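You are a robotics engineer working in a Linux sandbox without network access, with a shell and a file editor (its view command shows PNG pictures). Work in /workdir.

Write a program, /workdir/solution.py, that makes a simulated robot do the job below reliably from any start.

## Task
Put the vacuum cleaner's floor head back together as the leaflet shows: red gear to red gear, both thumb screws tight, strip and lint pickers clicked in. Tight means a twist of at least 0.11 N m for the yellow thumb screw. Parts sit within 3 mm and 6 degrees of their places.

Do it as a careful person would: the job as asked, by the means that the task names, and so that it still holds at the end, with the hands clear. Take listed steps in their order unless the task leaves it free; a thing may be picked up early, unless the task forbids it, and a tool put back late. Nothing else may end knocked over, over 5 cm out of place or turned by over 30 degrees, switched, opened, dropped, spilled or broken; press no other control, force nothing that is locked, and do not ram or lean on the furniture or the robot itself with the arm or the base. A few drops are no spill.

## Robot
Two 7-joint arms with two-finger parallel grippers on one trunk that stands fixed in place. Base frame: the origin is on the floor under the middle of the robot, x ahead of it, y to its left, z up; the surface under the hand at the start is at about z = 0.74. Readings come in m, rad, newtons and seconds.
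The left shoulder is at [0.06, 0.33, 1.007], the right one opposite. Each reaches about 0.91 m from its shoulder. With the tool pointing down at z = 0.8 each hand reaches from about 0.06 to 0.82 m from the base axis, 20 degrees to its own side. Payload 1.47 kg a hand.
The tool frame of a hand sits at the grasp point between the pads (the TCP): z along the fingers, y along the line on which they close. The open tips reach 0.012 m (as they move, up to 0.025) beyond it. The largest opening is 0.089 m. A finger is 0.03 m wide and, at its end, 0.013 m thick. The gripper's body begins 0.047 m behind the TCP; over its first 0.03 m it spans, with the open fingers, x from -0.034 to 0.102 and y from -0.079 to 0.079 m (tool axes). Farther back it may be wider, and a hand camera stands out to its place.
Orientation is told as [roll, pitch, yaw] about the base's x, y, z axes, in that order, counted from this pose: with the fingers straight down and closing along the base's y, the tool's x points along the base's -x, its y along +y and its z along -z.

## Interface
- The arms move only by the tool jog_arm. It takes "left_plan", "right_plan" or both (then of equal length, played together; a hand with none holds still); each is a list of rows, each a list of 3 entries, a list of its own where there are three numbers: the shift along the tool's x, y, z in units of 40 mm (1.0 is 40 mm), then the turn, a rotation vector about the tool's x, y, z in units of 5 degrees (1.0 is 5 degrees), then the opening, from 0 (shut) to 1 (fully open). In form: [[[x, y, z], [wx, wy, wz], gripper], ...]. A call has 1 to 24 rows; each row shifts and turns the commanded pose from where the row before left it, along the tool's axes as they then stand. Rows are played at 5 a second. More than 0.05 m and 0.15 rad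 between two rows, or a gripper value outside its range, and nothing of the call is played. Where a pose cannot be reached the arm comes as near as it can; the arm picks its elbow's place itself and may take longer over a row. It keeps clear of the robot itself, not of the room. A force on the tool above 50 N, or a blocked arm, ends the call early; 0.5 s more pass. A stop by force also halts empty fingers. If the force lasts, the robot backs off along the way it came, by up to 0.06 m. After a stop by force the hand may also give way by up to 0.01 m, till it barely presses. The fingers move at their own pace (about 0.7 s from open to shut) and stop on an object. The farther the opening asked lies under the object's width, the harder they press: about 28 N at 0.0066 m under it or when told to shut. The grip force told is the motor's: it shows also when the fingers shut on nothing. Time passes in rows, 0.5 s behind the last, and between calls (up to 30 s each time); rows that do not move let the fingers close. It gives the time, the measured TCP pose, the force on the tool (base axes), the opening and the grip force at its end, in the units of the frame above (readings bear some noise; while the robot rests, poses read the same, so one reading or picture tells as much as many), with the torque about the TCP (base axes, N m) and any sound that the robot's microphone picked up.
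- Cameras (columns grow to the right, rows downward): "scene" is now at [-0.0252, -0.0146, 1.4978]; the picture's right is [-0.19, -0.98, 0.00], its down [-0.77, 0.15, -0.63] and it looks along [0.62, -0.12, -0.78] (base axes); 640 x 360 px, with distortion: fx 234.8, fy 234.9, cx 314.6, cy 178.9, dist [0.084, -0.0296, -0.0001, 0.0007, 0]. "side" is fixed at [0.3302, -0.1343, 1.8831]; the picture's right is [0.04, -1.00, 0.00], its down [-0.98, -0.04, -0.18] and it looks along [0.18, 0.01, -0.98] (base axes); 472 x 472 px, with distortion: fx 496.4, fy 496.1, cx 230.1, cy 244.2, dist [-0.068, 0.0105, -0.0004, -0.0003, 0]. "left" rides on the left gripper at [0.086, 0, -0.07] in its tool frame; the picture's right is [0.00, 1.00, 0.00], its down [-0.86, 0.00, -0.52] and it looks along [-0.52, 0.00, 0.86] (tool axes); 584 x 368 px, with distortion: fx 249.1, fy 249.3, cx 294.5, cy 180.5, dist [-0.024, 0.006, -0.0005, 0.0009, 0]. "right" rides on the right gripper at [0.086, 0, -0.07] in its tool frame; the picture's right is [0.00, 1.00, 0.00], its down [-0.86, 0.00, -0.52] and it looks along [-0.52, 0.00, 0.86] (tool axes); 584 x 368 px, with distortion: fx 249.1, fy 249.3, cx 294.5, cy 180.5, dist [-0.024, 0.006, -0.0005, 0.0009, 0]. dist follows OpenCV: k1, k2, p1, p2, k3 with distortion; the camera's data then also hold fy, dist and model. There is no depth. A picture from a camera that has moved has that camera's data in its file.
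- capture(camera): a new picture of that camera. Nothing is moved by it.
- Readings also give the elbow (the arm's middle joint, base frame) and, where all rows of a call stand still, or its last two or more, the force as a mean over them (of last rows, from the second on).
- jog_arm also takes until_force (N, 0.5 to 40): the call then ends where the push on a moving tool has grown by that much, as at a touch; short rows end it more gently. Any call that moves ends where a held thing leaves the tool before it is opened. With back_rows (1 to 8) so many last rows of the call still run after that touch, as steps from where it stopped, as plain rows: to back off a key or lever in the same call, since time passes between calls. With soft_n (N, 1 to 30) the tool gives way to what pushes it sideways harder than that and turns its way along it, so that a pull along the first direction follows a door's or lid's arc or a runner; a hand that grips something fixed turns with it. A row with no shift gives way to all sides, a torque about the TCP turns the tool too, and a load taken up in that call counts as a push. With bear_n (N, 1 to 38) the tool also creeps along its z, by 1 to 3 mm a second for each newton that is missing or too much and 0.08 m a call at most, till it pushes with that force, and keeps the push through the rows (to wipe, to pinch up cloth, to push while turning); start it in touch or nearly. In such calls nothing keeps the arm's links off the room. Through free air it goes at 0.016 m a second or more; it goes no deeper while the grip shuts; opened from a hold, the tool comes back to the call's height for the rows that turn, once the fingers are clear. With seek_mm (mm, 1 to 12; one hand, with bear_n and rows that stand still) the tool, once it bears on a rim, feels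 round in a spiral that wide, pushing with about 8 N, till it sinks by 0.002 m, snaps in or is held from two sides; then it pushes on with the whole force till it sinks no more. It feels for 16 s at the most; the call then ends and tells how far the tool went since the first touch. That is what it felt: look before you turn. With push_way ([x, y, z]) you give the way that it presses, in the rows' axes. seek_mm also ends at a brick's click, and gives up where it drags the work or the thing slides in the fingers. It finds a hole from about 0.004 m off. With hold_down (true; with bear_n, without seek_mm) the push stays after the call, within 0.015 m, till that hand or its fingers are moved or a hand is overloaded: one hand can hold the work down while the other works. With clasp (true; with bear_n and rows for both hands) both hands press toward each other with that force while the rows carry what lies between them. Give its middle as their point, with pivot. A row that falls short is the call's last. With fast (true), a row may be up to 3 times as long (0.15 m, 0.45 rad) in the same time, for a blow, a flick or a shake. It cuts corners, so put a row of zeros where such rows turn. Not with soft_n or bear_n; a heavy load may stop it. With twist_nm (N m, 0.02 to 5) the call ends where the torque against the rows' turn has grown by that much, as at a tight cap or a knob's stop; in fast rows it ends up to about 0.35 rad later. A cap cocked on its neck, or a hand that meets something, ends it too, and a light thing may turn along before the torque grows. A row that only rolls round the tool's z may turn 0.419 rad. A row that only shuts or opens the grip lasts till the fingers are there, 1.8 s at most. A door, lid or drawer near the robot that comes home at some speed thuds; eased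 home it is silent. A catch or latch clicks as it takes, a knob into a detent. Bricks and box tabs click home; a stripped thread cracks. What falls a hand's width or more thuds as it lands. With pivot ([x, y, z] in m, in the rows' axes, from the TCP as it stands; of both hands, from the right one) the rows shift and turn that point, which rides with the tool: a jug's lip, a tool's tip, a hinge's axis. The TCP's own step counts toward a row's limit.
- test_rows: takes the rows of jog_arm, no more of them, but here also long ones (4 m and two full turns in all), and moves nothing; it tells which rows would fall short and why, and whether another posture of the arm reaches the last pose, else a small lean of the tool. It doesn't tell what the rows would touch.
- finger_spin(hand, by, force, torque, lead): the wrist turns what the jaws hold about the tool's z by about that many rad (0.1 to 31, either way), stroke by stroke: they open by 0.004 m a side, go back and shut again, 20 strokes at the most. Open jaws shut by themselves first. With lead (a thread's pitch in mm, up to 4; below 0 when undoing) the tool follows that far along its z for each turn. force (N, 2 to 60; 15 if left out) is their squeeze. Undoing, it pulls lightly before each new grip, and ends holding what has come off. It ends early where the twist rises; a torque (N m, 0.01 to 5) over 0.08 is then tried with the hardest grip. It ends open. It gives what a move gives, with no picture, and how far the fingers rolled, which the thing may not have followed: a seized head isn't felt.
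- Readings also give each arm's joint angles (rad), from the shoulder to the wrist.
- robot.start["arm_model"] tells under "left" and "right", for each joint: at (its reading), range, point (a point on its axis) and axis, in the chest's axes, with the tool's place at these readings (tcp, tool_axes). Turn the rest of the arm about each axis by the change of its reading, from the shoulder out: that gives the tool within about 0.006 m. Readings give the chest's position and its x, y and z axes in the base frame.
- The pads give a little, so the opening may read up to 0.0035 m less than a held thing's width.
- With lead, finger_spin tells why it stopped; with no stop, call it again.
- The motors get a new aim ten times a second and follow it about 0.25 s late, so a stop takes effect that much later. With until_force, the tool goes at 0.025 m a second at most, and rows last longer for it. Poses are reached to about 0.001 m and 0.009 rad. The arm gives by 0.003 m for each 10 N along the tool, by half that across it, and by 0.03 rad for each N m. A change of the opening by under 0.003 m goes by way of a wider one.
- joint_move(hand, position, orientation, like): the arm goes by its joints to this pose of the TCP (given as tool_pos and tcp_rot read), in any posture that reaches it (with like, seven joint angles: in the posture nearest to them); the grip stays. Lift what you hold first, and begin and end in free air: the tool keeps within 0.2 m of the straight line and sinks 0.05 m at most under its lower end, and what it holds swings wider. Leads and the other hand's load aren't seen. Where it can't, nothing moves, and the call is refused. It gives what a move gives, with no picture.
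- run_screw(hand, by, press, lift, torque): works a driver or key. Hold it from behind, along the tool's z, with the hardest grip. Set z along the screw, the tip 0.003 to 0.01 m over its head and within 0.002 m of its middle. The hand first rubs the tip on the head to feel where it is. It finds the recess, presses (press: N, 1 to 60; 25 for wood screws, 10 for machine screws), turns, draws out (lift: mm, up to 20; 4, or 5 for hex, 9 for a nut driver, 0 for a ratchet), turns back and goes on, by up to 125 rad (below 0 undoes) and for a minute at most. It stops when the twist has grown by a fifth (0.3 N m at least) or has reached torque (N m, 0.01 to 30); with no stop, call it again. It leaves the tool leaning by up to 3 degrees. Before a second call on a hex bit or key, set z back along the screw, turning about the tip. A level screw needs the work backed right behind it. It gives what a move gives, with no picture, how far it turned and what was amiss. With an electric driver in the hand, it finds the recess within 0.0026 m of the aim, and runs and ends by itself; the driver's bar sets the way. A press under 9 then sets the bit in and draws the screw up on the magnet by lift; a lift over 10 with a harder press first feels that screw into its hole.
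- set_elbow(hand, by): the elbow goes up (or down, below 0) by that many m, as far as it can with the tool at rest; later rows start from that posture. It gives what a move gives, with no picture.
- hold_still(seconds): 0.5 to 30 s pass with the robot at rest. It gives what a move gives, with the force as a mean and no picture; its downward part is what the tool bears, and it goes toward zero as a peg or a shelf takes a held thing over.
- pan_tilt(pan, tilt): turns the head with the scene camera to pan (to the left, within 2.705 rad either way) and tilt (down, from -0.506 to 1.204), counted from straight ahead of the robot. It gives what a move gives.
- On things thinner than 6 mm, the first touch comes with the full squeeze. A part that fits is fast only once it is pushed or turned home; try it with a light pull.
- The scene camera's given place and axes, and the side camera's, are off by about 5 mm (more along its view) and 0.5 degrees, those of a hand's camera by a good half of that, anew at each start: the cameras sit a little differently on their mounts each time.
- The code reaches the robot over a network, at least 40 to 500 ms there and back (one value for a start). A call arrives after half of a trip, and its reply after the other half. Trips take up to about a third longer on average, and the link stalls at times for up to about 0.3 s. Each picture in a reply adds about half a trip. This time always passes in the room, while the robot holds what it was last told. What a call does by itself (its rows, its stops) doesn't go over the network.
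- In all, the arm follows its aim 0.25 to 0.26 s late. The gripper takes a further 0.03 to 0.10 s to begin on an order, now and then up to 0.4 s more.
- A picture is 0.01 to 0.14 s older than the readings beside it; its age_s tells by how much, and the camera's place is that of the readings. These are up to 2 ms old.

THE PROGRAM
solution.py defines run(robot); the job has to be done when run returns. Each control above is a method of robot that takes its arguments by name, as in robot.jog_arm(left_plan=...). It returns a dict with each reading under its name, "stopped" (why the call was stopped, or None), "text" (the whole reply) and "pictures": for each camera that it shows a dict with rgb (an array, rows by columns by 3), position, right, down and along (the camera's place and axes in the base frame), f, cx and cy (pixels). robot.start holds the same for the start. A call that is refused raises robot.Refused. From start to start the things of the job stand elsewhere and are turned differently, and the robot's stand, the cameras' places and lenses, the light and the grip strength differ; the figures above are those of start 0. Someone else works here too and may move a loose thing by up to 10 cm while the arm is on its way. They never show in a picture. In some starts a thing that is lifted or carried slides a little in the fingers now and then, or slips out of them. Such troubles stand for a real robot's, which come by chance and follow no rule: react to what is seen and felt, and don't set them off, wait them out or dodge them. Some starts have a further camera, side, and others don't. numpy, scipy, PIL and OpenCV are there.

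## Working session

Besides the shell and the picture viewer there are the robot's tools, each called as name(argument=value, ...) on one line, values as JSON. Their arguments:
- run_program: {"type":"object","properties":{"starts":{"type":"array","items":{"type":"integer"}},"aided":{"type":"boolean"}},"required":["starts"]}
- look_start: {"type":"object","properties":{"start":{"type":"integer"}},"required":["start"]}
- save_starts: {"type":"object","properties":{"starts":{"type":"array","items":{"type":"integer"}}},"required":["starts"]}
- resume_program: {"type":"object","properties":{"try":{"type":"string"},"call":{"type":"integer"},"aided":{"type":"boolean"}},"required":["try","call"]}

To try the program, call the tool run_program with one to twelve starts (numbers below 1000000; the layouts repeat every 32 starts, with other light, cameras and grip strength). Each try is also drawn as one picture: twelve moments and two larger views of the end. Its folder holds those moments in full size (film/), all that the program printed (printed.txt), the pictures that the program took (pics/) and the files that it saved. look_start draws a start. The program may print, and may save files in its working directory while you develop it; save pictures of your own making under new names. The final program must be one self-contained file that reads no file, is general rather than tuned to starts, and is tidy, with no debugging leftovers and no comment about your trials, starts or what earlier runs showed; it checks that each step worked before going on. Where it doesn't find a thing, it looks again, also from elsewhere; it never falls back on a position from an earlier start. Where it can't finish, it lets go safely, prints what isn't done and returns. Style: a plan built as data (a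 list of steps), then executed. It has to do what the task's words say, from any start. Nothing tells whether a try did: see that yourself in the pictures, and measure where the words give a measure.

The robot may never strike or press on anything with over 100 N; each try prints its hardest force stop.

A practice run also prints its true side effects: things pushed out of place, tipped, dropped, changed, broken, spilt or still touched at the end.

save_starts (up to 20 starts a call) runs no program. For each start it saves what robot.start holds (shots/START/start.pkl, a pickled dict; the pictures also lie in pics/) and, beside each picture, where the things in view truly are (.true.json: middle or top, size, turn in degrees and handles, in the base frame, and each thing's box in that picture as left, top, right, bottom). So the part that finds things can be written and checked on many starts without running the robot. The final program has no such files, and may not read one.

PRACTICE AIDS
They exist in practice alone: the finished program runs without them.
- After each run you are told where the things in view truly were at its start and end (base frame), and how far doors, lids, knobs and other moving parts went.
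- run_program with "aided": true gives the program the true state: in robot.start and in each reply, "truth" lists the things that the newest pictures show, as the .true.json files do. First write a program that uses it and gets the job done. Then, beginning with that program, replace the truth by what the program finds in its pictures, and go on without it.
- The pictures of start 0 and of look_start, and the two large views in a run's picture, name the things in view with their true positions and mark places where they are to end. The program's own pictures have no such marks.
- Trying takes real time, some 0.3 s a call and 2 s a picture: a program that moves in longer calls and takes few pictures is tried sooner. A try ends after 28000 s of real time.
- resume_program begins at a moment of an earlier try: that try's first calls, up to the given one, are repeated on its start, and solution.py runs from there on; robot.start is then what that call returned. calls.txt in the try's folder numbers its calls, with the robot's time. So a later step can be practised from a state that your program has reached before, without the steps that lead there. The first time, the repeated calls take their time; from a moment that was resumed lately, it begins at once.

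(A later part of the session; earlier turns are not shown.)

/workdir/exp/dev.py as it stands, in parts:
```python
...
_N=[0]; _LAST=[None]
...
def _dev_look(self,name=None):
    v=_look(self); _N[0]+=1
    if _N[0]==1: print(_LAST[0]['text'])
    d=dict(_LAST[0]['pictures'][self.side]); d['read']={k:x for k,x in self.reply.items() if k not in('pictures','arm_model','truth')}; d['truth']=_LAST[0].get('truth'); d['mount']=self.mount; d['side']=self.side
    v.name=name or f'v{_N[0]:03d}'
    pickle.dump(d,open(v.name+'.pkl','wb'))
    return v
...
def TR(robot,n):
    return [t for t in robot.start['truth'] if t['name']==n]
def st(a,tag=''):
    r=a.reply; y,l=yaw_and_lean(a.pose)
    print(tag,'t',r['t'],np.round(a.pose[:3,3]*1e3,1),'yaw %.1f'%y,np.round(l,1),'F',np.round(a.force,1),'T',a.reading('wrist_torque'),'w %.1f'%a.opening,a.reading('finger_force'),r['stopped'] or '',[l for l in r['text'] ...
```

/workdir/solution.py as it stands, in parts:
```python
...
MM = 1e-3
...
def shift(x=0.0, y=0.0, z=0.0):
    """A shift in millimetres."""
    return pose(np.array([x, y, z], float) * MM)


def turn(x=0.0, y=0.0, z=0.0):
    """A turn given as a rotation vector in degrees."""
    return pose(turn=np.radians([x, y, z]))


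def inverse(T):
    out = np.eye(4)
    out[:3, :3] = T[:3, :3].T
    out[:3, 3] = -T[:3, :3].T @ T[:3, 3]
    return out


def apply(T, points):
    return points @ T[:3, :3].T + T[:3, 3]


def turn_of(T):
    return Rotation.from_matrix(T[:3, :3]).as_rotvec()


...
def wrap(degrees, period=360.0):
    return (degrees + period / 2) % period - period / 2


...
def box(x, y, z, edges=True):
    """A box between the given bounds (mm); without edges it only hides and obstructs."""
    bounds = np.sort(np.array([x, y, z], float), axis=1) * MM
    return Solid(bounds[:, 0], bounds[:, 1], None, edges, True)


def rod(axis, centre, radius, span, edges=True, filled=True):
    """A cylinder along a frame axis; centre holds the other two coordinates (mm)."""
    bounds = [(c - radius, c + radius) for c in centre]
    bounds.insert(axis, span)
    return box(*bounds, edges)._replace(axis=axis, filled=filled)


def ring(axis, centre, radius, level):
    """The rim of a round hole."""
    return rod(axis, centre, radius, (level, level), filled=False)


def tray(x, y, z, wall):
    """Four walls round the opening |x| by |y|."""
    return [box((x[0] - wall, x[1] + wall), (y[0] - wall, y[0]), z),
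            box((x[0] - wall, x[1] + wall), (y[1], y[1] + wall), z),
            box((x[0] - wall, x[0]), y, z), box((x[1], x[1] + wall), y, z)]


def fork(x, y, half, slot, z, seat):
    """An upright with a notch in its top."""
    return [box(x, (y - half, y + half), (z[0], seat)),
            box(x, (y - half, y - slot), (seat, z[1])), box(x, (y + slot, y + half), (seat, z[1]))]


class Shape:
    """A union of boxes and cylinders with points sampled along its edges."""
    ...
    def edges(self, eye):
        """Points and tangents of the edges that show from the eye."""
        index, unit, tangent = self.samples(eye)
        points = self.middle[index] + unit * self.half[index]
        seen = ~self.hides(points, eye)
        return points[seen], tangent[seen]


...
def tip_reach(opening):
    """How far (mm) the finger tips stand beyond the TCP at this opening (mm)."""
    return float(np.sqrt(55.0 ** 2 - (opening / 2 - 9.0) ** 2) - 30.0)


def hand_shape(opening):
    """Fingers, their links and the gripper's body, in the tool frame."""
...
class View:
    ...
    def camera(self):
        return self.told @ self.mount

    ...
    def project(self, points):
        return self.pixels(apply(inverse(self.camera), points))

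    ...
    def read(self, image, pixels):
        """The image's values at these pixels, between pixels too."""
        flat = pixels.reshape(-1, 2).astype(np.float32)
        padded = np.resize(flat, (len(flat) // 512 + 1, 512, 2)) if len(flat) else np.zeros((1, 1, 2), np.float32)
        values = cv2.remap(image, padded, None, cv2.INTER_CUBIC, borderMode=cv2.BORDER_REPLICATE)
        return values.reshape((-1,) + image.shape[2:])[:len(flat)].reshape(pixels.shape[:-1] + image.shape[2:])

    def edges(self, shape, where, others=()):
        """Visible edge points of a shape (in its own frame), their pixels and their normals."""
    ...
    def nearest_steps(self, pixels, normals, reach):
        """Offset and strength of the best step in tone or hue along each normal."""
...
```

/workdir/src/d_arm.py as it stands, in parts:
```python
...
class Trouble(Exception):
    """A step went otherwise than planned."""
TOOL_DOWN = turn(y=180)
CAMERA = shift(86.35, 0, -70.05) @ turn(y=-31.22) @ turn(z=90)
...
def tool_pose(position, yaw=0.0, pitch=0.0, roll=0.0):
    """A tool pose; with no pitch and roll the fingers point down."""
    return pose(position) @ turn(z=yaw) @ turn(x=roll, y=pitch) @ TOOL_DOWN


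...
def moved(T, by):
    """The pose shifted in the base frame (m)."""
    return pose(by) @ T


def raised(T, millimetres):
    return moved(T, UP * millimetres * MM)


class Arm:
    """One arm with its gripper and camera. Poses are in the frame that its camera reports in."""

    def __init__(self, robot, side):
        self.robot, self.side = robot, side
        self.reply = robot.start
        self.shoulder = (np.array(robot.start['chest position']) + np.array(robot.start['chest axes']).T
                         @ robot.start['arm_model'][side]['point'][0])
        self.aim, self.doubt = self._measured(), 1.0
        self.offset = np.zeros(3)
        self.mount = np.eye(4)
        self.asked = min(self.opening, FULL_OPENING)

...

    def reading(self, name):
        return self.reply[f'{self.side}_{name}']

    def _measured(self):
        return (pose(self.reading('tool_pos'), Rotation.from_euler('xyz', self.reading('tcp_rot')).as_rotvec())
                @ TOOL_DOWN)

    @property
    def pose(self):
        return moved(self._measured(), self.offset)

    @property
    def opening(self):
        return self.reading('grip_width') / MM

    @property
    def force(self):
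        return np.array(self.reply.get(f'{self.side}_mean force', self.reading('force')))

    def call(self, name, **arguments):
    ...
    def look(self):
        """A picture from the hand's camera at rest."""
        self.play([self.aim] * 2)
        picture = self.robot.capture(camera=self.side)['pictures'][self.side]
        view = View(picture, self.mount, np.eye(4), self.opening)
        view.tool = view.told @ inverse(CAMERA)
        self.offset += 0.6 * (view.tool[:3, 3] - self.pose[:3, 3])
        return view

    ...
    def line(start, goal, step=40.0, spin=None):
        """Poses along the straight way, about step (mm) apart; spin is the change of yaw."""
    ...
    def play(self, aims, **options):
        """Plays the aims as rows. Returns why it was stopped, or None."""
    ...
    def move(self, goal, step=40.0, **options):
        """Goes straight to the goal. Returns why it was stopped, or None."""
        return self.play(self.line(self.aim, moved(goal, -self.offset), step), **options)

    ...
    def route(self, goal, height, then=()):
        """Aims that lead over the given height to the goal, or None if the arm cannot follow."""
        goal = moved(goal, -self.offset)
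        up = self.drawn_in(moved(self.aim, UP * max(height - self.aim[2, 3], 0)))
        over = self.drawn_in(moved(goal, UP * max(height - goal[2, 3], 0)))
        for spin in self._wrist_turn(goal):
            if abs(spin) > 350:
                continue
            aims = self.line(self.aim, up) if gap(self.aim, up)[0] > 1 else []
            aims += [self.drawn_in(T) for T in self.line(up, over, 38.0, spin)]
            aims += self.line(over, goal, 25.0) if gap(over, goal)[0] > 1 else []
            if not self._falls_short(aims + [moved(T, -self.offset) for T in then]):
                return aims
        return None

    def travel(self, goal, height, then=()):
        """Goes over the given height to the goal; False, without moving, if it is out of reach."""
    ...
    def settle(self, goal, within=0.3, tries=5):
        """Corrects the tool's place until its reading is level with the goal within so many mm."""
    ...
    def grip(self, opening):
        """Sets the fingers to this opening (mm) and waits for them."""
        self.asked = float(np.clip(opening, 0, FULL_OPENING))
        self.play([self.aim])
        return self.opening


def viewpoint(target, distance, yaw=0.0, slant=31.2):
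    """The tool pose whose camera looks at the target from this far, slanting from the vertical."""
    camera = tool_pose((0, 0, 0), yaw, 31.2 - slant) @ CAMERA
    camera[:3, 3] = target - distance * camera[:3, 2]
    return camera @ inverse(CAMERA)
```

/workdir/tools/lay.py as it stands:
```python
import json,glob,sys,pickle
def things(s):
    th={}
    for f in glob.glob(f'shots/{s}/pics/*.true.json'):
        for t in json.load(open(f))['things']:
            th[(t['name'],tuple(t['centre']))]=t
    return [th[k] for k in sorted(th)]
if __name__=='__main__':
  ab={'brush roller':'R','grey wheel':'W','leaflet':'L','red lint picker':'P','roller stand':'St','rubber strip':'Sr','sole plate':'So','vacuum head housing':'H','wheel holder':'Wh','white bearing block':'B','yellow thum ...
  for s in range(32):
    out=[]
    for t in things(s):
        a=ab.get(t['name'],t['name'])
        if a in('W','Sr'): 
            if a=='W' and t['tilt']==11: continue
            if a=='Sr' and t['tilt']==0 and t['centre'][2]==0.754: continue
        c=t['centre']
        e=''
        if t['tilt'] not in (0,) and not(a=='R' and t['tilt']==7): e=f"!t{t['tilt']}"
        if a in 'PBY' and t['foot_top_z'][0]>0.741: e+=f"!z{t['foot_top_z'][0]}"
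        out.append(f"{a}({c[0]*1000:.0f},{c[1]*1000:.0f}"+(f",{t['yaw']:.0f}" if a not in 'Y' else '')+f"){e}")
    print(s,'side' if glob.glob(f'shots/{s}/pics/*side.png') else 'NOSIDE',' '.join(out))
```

View /workdir/view/a.png

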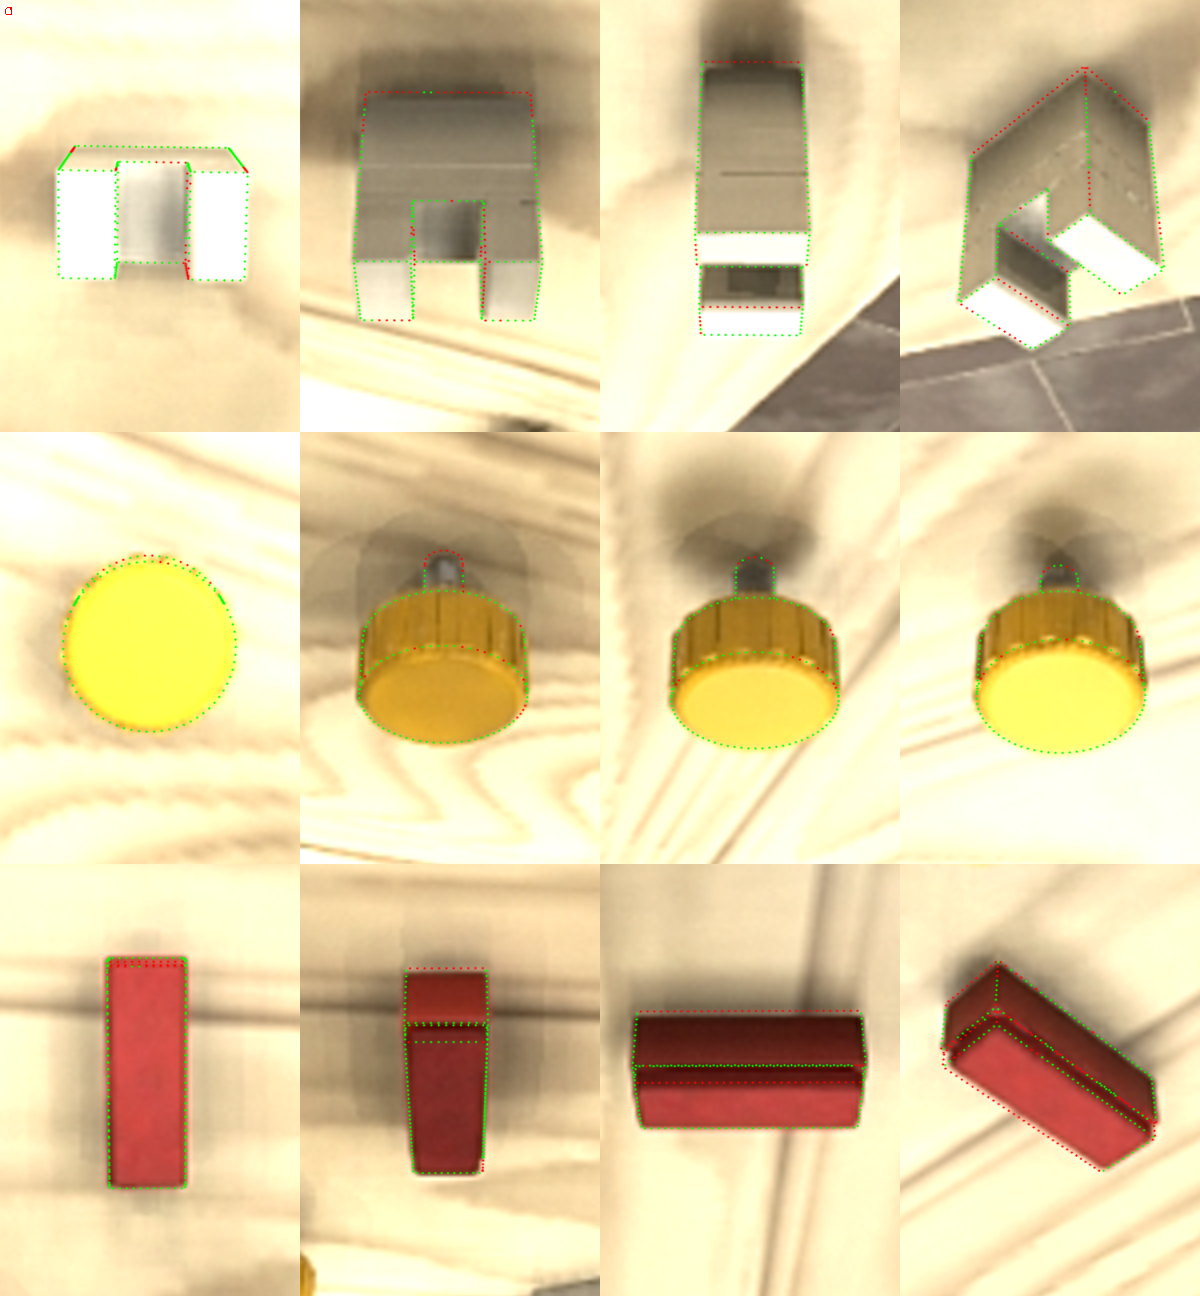

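```bash
cd /workdir
cat > src/c_parts.py <<'E'


# ------------------------------------------------------------------ the things (mm, own frames)

SIDES = (-1, 1)
SOCKET, FORKS, BOSS, POCKET = (117.0, -36.5), (55.0, 41.45), (111.0, 41.45), (21.4, 41.45)
RIM, FLOOR, DECK, CHANNEL = 34.0, 4.5, 10.0, 2.4


def wheel_forks(x, y, z, seat):
    return [solid for s in SIDES for solid in fork((x + s * 8.7, x + s * 13.6), y, 7.9, 3.65, z, seat)]


def housing_shape():
    solids = [box((-135, 135), (-70.1, 70.1), (0, FLOOR)), *tray((-131.75, 131.75), (-66.85, 66.85), (FLOOR, RIM), 3.25),
              box((-131.75, 89.8), (-2.45, 0.45), (FLOOR, RIM)), rod(0, (-10, 21), 10, (94, 104)),
              box((92, 126), (5, 26), (FLOOR, 28), False), rod(1, (0, 18), 16, (70.1, 130)),
              box((-133, 133), (-74, -70.1), (4, 20), False)]
    for s in SIDES:
        x, y = s * SOCKET[0], SOCKET[1]
        solids += tray((x - 7.4, x + 7.4), (y - 12.4, y + 12.4), (FLOOR, 15.7), 2.95)
        solids += [rod(2, (s * BOSS[0], BOSS[1]), 8.1, (FLOOR, RIM)), ring(2, (s * BOSS[0], BOSS[1]), 3.0, RIM)]
        solids += wheel_forks(s * FORKS[0], FORKS[1], (FLOOR, RIM), 27.2)
    return Shape(solids, 3.0)


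def plate_shape():
    z = (7.2, DECK)
    solids = [box((-135, 135), y, z) for y in ((-70.3, -58.4), (-14.6, 19.6), (63.35, 70.3))]
    solids += [box(x, (-58.4, -14.6), z) for x in ((-135, -105.3), (107.3, 135))]
    solids += [box(x, (19.6, 63.35), z) for x in ((-135, -65), (-45.1, 45.1), (65, 135))]
    solids += tray((-100.4, 100.4), (CHANNEL - 2.45, CHANNEL + 2.45), (DECK, 17.7), 3.3)
    for s in SIDES:
        x, y = s * POCKET[0], POCKET[1]
        solids += tray((x - 17.6, x + 17.6), (y - 6.6, y + 6.6), (DECK, 13), 1.7)
        solids += [ring(2, (s * BOSS[0], BOSS[1]), 3.5, DECK), box((s * 135, s * 138.4), (-24, 24), (0, DECK))]
        solids += [box((s * 86, s * 116), (t * 70.3, t * 73.2), (0, 8.5)) for t in SIDES]
    return Shape(solids, 3.0)


def stand_shape():
    solids = [box((-139.5, 139.5), (-44.5, 44.5), (0, 5))]
    for s in SIDES:
        solids += fork((s * 111, s * 119), 22.2, 9, 4.6, (5, 33), 26)
        solids += [box((s * 62, s * 78), (-29.6 + t * 2.6, -29.6 + t * 5.6), (5, 11.5), False) for t in SIDES]
    return Shape(solids, 3.0)


def holder_shape():
    solids = [box((-69.5, 69.5), (-51.6, 51.6), (0, 4.7))]
    for s in SIDES:
        solids += [rod(2, (s * 35, -33.7), 7.9, (4.7, 21)), ring(2, (s * 35, -33.7), 3.3, 21)]
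        solids += wheel_forks(s * 35, 24, (4.7, 31), 25)
    return Shape(solids, 2.5)


HOUSING, PLATE, STAND, HOLDER = housing_shape(), plate_shape(), stand_shape(), holder_shape()
BLOCK = Shape(fork((-6.95, 6.95), 0, 11.9, 4.65, (0.6, 29.6), 19.9), 1.0)
ROLLER = Shape([rod(0, (0, 0), 14.6, (-103.9, 92.5)), rod(0, (0, 0), 14.8, (94, 103.9)),
                rod(0, (0, 0), 4.8, (-108.9, 108.9)), rod(0, (0, 0), 3.9, (-121.8, -108.9)),
                rod(0, (0, 0), 3.0, (108.9, 121.8))], 2.0)
WHEEL = Shape([rod(0, (0, 0), 19.9, (-5.3, 5.3)), rod(0, (0, 0), 10.9, (-7.05, 7.05)),
               rod(0, (0, 0), 2.9, (-13.2, 13.2))], 1.5)
SCREW = Shape([rod(2, (0, 0), 11.1, (15.1, 24.2)), rod(2, (0, 0), 2.7, (0.5, 15.1))], 1.0)
STRIP = Shape([box((-99.8, 99.8), (-1.9, 1.9), (0, 17.5))], 2.0)
PICKER = Shape([box((-16.7, 16.7), (-5.75, 5.75), (0.6, 13.5))], 1.0)
E
cat > src/e_fit.py <<'E'


# ------------------------------------------------------------------ fitting shapes to pictures

Fit = namedtuple('Fit', 'pose score')
COARSE, FINE = (7, 5, 3.5, 2.5, 1.8, 1.3), (3, 2, 1.5, 1.2)
ON_TABLE = (10, 10, 0, 0, 0, 10)


def nudge(x):
    """The pose of six numbers: millimetres and degrees."""
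    return shift(*x[:3]) @ turn(*x[3:6])


def solve_edges(sightings, spread, reaches):
    """Finds the numbers x that lay the edges of sightings(x) on the steps in the pictures.

    sightings(x) lists (view, shape, pose, other things); spread is how far each number may be
    from zero. Returns x and the share of the edges that the pictures bear out.
    """
    spread = np.array(spread, float)
    free, x, score = np.flatnonzero(spread), np.zeros(len(spread)), 0.0
    for reach in reaches:
        found = []
        for view, shape, where, others in sightings(x):
            points, pixels, normals = view.edges(shape, where, others)
            offset, strength = view.nearest_steps(pixels, normals, reach)
            found.append((points, pixels + offset[:, None] * normals, normals, strength))
        strength = np.concatenate([f[3] for f in found])
        if len(strength) < 12:
            return x, 0.0

        def misfit(numbers):
            return np.concatenate([((view.project(apply(where, points)) - steps) * normals).sum(axis=1)
                                   for (view, _, where, _), (points, steps, normals, _)
                                   in zip(sightings(numbers), found)])

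        base = misfit(x)
        slopes = np.array([(misfit(x + 0.01 * np.eye(len(x))[k]) - base) / 0.01 for k in free]).T
        trust, hold = np.clip((strength - 0.015) / 0.08, 0, 1), 1.0 / spread[free] ** 2
        change = np.zeros(len(free))
        for _ in range(8):
            weight = trust / (1 + ((base + slopes @ change) / max(0.3, reach / 5)) ** 2)
            change = np.linalg.solve(slopes.T @ (slopes * weight[:, None]) + np.diag(hold),
                                     -slopes.T @ (weight * base) - hold * x[free])
        x[free] += change
        score = float(np.mean(np.clip((strength - 0.02) / 0.1, 0, 1) * np.exp(-((base + slopes @ change) / 0.9) ** 2)))
    sightings(x)
    return x, score


def fit(views, shape, guess, spread=ON_TABLE, reaches=COARSE, others=(), frame=None):
    """Refines a thing's pose; the spread counts in the frame (level, at the thing, if not given)."""
    frame = pose(guess[:3, 3]) if frame is None else frame
    inner = inverse(frame) @ guess
    x, score = solve_edges(lambda n: [(view, shape, frame @ nudge(n) @ inner, others) for view in views],
                           spread, reaches)
    return Fit(frame @ nudge(x) @ inner, score)


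def fit_mount(views, shape, guess):
    """Finds how a camera sits on its mount from views of one thing. Returns it and the thing's Fit."""
    def sightings(x):
        for view in views:
            view.mount = nudge(x[6:])
        return [(view, shape, guess @ nudge(x[:6]), ()) for view in views]

    x, score = solve_edges(sightings, (10, 10, 3, 0, 0, 10, 3, 3, 3, 0.5, 0.5, 0.5), (8,) + COARSE)
    return nudge(x[6:]), Fit(guess @ nudge(x[:6]), score)
E
python3 - <<'E'
s=open('/workdir/src/d_arm.py').read()
s=s.replace('''    """One arm with its gripper and camera. Poses are in the frame that its camera reports in."""''','''    """One arm with its gripper and camera."""''')
s=s.replace('''        self.aim, self.doubt = self._measured(), 1.0
        self.offset = np.zeros(3)
''','''        self.aim, self.doubt = self.pose, 1.0
        self.camera_offsets = []
''')
s=s.replace('''    def _measured(self):
        return (pose''','''    @property
    def pose(self):
        return (pose''')
s=s.replace('''    @property
    def pose(self):
        return moved(self._measured(), self.offset)

''','')
s=s.replace('self._measured()','self.pose')
s=s.replace('''        view.tool = view.told @ inverse(CAMERA)
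        self.offset += 0.6 * (view.tool[:3, 3] - self.pose[:3, 3])
''','''        self.camera_offsets.append((view.told @ inverse(CAMERA))[:3, 3] - self.pose[:3, 3])
        view.told = moved(view.told, -np.median(self.camera_offsets[-15:], axis=0))
        view.tool = view.told @ inverse(CAMERA)
''')
s=s.replace("self.line(self.aim, moved(goal, -self.offset), step)","self.line(self.aim, goal, step)")
s=s.replace("        goal = moved(goal, -self.offset)\n","")
s=s.replace("[moved(T, -self.offset) for T in then]","list(then)")
open('/workdir/src/d_arm.py','w').write(s)
s=open('/workdir/exp/dev.py').read()
s=s.replace("    if _N[0]==1: print(_LAST[0]['text'])\n","").replace("d['mount']=self.mount;","d['mount']=self.mount; d['told']=v.told; d['opening']=self.opening;")
open('/workdir/exp/dev.py','w').write(s)
E
grep -n offset src/d_arm.py
cat > exp/x.py <<'E'

def tp(t,dz=0): return pose([t['centre'][0],t['centre'][1],0.74+dz*MM])@turn(z=t['yaw'])
def show(T): return f"{np.round(T[:3,3]*1e3,2)} {np.round(np.degrees(turn_of(T)),2)}"
def calib(a,H):
    c=apply(H,np.array([0,0,.025])); s=-1 if a.side=='right' else 1; V=[]
    for y,sl,d in [(30,5,.2),(120,45,.2),(240,25,.2)]:
        assert a.travel(viewpoint(c,d,s*y,sl),0.84); V.append(a.look())
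    a.mount,f=fit_mount(V,HOUSING,H); print('mount',show(a.mount),'H',show(f.pose),f.score); return f.pose
def grasp_at(T,top,depth,width,yaw):
    return T@shift(z=top-depth+tip_reach(width))@turn(z=yaw)@TOOL_DOWN
def inhand(a,v,shape,rel,others=()):
    v.hand=hand_shape(a.opening+4)
    f=fit([v],shape,v.tool@rel,(2,.5,.5,.7,2,.7),COARSE[1:],others,v.tool@shift(z=20))
    r=inverse(v.tool)@f.pose; d=inverse(shift(z=20))@r@inverse(rel)@shift(z=20)
    print('  inhand change',show(d),'score %.2f'%f.score); return r
def pick(a,shape,T,top,depth,width,yaws,name,spread=ON_TABLE,pre=16,others=(),squeeze=None):
    for yaw in yaws:
        g=grasp_at(T,top,depth,width,yaw); a.asked=width+pre
        if a.travel(raised(g,depth+20),0.85): break
    else: raise Trouble('reach')
    v=a.look(name+'_pre'); f=fit([v],shape,T,spread,others=others); print(name,'found',show(f.pose),'%.2f'%f.score); T=f.pose
    g=grasp_at(T,top,depth,width,yaw); a.settle(raised(g,depth+3),0.5); a.move(g,4,until_force=5); a.settle(g,0.4); st(a,' down')
    a.grip(0 if squeeze is None else width-squeeze); st(a,' shut'); rel=inverse(a.pose)@T
    a.move(raised(g,50),10); st(a,' up')
    return inhand(a,a.look(name+'_held'),shape,rel),yaw
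def over(a,shape,rel,H,seat,clear,name,base=HOUSING,others=()):
    if not a.travel(raised(H@seat@inverse(rel),clear+12),0.85): return None
    v=a.look(name+'_over'); rel=inhand(a,v,shape,rel)
    f=fit([v],base,H,(3,3,0,0,0,3),COARSE[1:],[(shape,v.tool@rel)]+list(others)); print('  H',show(f.pose),'%.2f'%f.score); H=f.pose
    g=H@seat@inverse(rel); a.settle(raised(g,clear),0.25); return g,H,rel
def err(a,g,tag): st(a,tag+' err '+str(np.round((a.pose[:3,3]-g[:3,3])*1e3,1)))
def leave(a,w,name):
    a.grip(w); a.move(raised(a.pose,45),10); return a.look(name+'_after')
E
cat > exp/e5.py <<'E'
def run(robot):
    L,R=Arm(robot,'left'),Arm(robot,'right')
    L.travel(tool_pose((0.3,0.45,0.95),20),0.9)
    H=calib(R,tp(TR(robot,'vacuum head housing')[0])@shift(y=-28.5))
    a=R
    for k,t in enumerate(TR(robot,'white bearing block')):
        rel,yaw=pick(a,BLOCK,tp(t),29.6,10,24,sorted((0,180),key=lambda y:abs(wrap(t['yaw']+y+90))),f'B{k}')
        s=(1,-1)[k]
        seat=shift(s*SOCKET[0],SOCKET[1],FLOOR)@turn(z=(0 if s>0 else 180)+yaw)
        g,H,rel=over(a,BLOCK,rel,H,seat,15,f'B{k}'); err(a,g,' hover')
        a.move(raised(g,-2),2,until_force=5); err(a,g,' pushed')
        if (a.pose[2,3]-g[2,3])>2*MM:
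            a.play([a.aim]*3,bear_n=10,seek_mm=3); err(a,g,' sought')
        v=leave(a,31,f'B{k}'); f=fit([v],BLOCK,H@seat,(2,2,2,2,2,2),FINE,[(HOUSING,H)]); print('  placed',show(inverse(H@seat)@f.pose),f.score)
    t=TR(robot,'brush roller')[0]
    rel,yaw=pick(a,ROLLER,tp(t,30),15,21,30,(0,),'R',(10,10,1,0,0,10),pre=12)
    seat=shift(0,SOCKET[1],28.5)
    g,H,rel=over(a,ROLLER,rel,H,seat,13,'R'); err(a,g,' hover')
    a.move(raised(g,-2),2,until_force=5); err(a,g,' pushed')
    v=leave(a,36,'R'); f=fit([v],ROLLER,H@seat,(2,2,2,0,2,2),FINE,[(HOUSING,H)]); print('  placed',show(inverse(H@seat)@f.pose),f.score)
    for k,t in enumerate(TR(robot,'grey wheel')):
        rel,yaw=pick(a,WHEEL,tp(t,28),20,11,12,(90,),f'W{k}',(10,10,0,0,0,3),pre=12)
        seat=shift((1,-1)[k]*FORKS[0],FORKS[1],30.2)
        g,H,rel=over(a,WHEEL,rel,H,seat,24,f'W{k}'); err(a,g,' hover')
        a.move(raised(g,-2),2,until_force=5); err(a,g,' pushed')
        v=leave(a,22,f'W{k}'); f=fit([v],WHEEL,H@seat,(2,2,2,0,2,2),FINE,[(HOUSING,H)]); print('  placed',show(inverse(H@seat)@f.pose),f.score)
E
cat > mk.sh <<'E'
#!/bin/bash
cd /workdir; cat src/[a-e]_*.py exp/dev.py exp/x.py exp/$1.py > solution.py; python3 -c "exec(open('solution.py').read())"; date
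E
chmod +x mk.sh; ./mk.sh e5; python3 - <<'E'
import sys; sys.path.insert(0,'/workdir/tools')
from lay import things
import numpy as np
for s in range(32):
    d=[(t['name'].split()[-1][:3],round(np.hypot(t['centre'][0]-.06,t['centre'][1]+.33),2)) for t in things(s) if t['name'].split()[-1] in('block','wheel','screw','picker','roller')]
    if sum(x>0.72 for _,x in d)<3: print(s,d)
E
```

```text
44:        self.camera_offsets = []
79:        self.camera_offsets.append((view.told @ inverse(CAMERA))[:3, 3] - self.pose[:3, 3])
80:        view.told = moved(view.told, -np.median(self.camera_offsets[-15:], axis=0))
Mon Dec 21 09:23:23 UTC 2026
1 [('rol', np.float64(0.52)), ('whe', np.float64(0.59)), ('whe', np.float64(0.65)), ('pic', np.float64(0.35)), ('pic', np.float64(0.53)), ('blo', np.float64(0.71)), ('blo', np.float64(0.78)), ('scr', np.float64(0.52)), ('scr', np.float64(0.66))]
3 [('rol', np.float64(0.67)), ('whe', np.float64(0.68)), ('whe', np.float64(0.72)), ('pic', np.float64(0.46)), ('pic', np.float64(0.61)), ('blo', np.float64(0.75)), ('blo', np.float64(0.72)), ('scr', np.float64(0.53)), ('scr', np.float64(0.84))]
4 [('rol', np.float64(0.66)), ('whe', np.float64(0.62)), ('whe', np.float64(0.67)), ('pic', np.float64(0.51)), ('pic', np.float64(0.52)), ('blo', np.float64(0.48)), ('blo', np.float64(0.54)), ('scr', np.float64(0.7)), ('scr', np.float64(0.81))]
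7 [('rol', np.float64(0.71)), ('whe', np.float64(0.69)), ('whe', np.float64(0.74)), ('pic', np.float64(0.41)), ('pic', np.float64(0.57)), ('blo', np.float64(0.65)), ('blo', np.float64(0.65)), ('scr', np.float64(0.74)), ('scr', np.float64(0.58))]
9 [('rol', np.float64(0.62)), ('whe', np.float64(0.62)), ('whe', np.float64(0.58)), ('pic', np.float64(0.42)), ('pic', np.float64(0.66)), ('blo', np.float64(0.68)), ('blo', np.float64(0.8)), ('scr', np.float64(0.47)), ('scr', np.float64(0.73))]
15 [('rol', np.float64(0.63)), ('whe', np.float64(0.7)), ('whe', np.float64(0.66)), ('pic', np.float64(0.62)), ('pic', np.float64(0.62)), ('blo', np.float64(0.3)), ('blo', np.float64(0.48)), ('scr', np.float64(0.49)), ('scr', np.float64(0.72))]
19 [('rol', np.float64(0.61)), ('whe', np.float64(0.6)), ('whe', np.float64(0.57)), ('pic', np.float64(0.44)), ('pic', np.float64(0.6)), ('blo', np.float64(0.45)), ('blo', np.float64(0.68)), ('scr', np.float64(0.29)), ('scr', np.float64(0.63))]
30 [('rol', np.float64(0.63)), ('whe', np.float64(0.65)), ('whe', np.float64(0.64)), ('pic', np.float64(0.51)), ('pic', np.float64(0.65)), ('blo', np.float64(0.48)), ('blo', np.float64(0.55)), ('scr', np.float64(0.32)), ('scr', np.float64(0.57))]
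```

```bash
cd /workdir && cat mk.sh && wc -l src/*.py exp/*.py tools/*.py
```

```text
#!/bin/bash
cd /workdir; cat src/[a-e]_*.py exp/dev.py exp/x.py exp/$1.py > solution.py; python3 -c "exec(open('solution.py').read())"; date
  197 src/a_geom.py
  112 src/b_view.py
   66 src/c_parts.py
  202 src/d_arm.py
   69 src/e_fit.py
   24 exp/dev.py
   12 exp/e1.py
   42 exp/e2.py
   28 exp/e3.py
   23 exp/e4.py
   26 exp/e5.py
   60 exp/lib.py
   33 exp/x.py
   56 tools/dimfit.py
   13 tools/fit7.py
   26 tools/fit_h.py
   11 tools/fit_h2.py
   21 tools/fit_h3.py
   60 tools/fit_p.py
   22 tools/lay.py
   15 tools/mont.py
   16 tools/off.py
   19 tools/ortho.py
    5 tools/t.py
 1158 total
```

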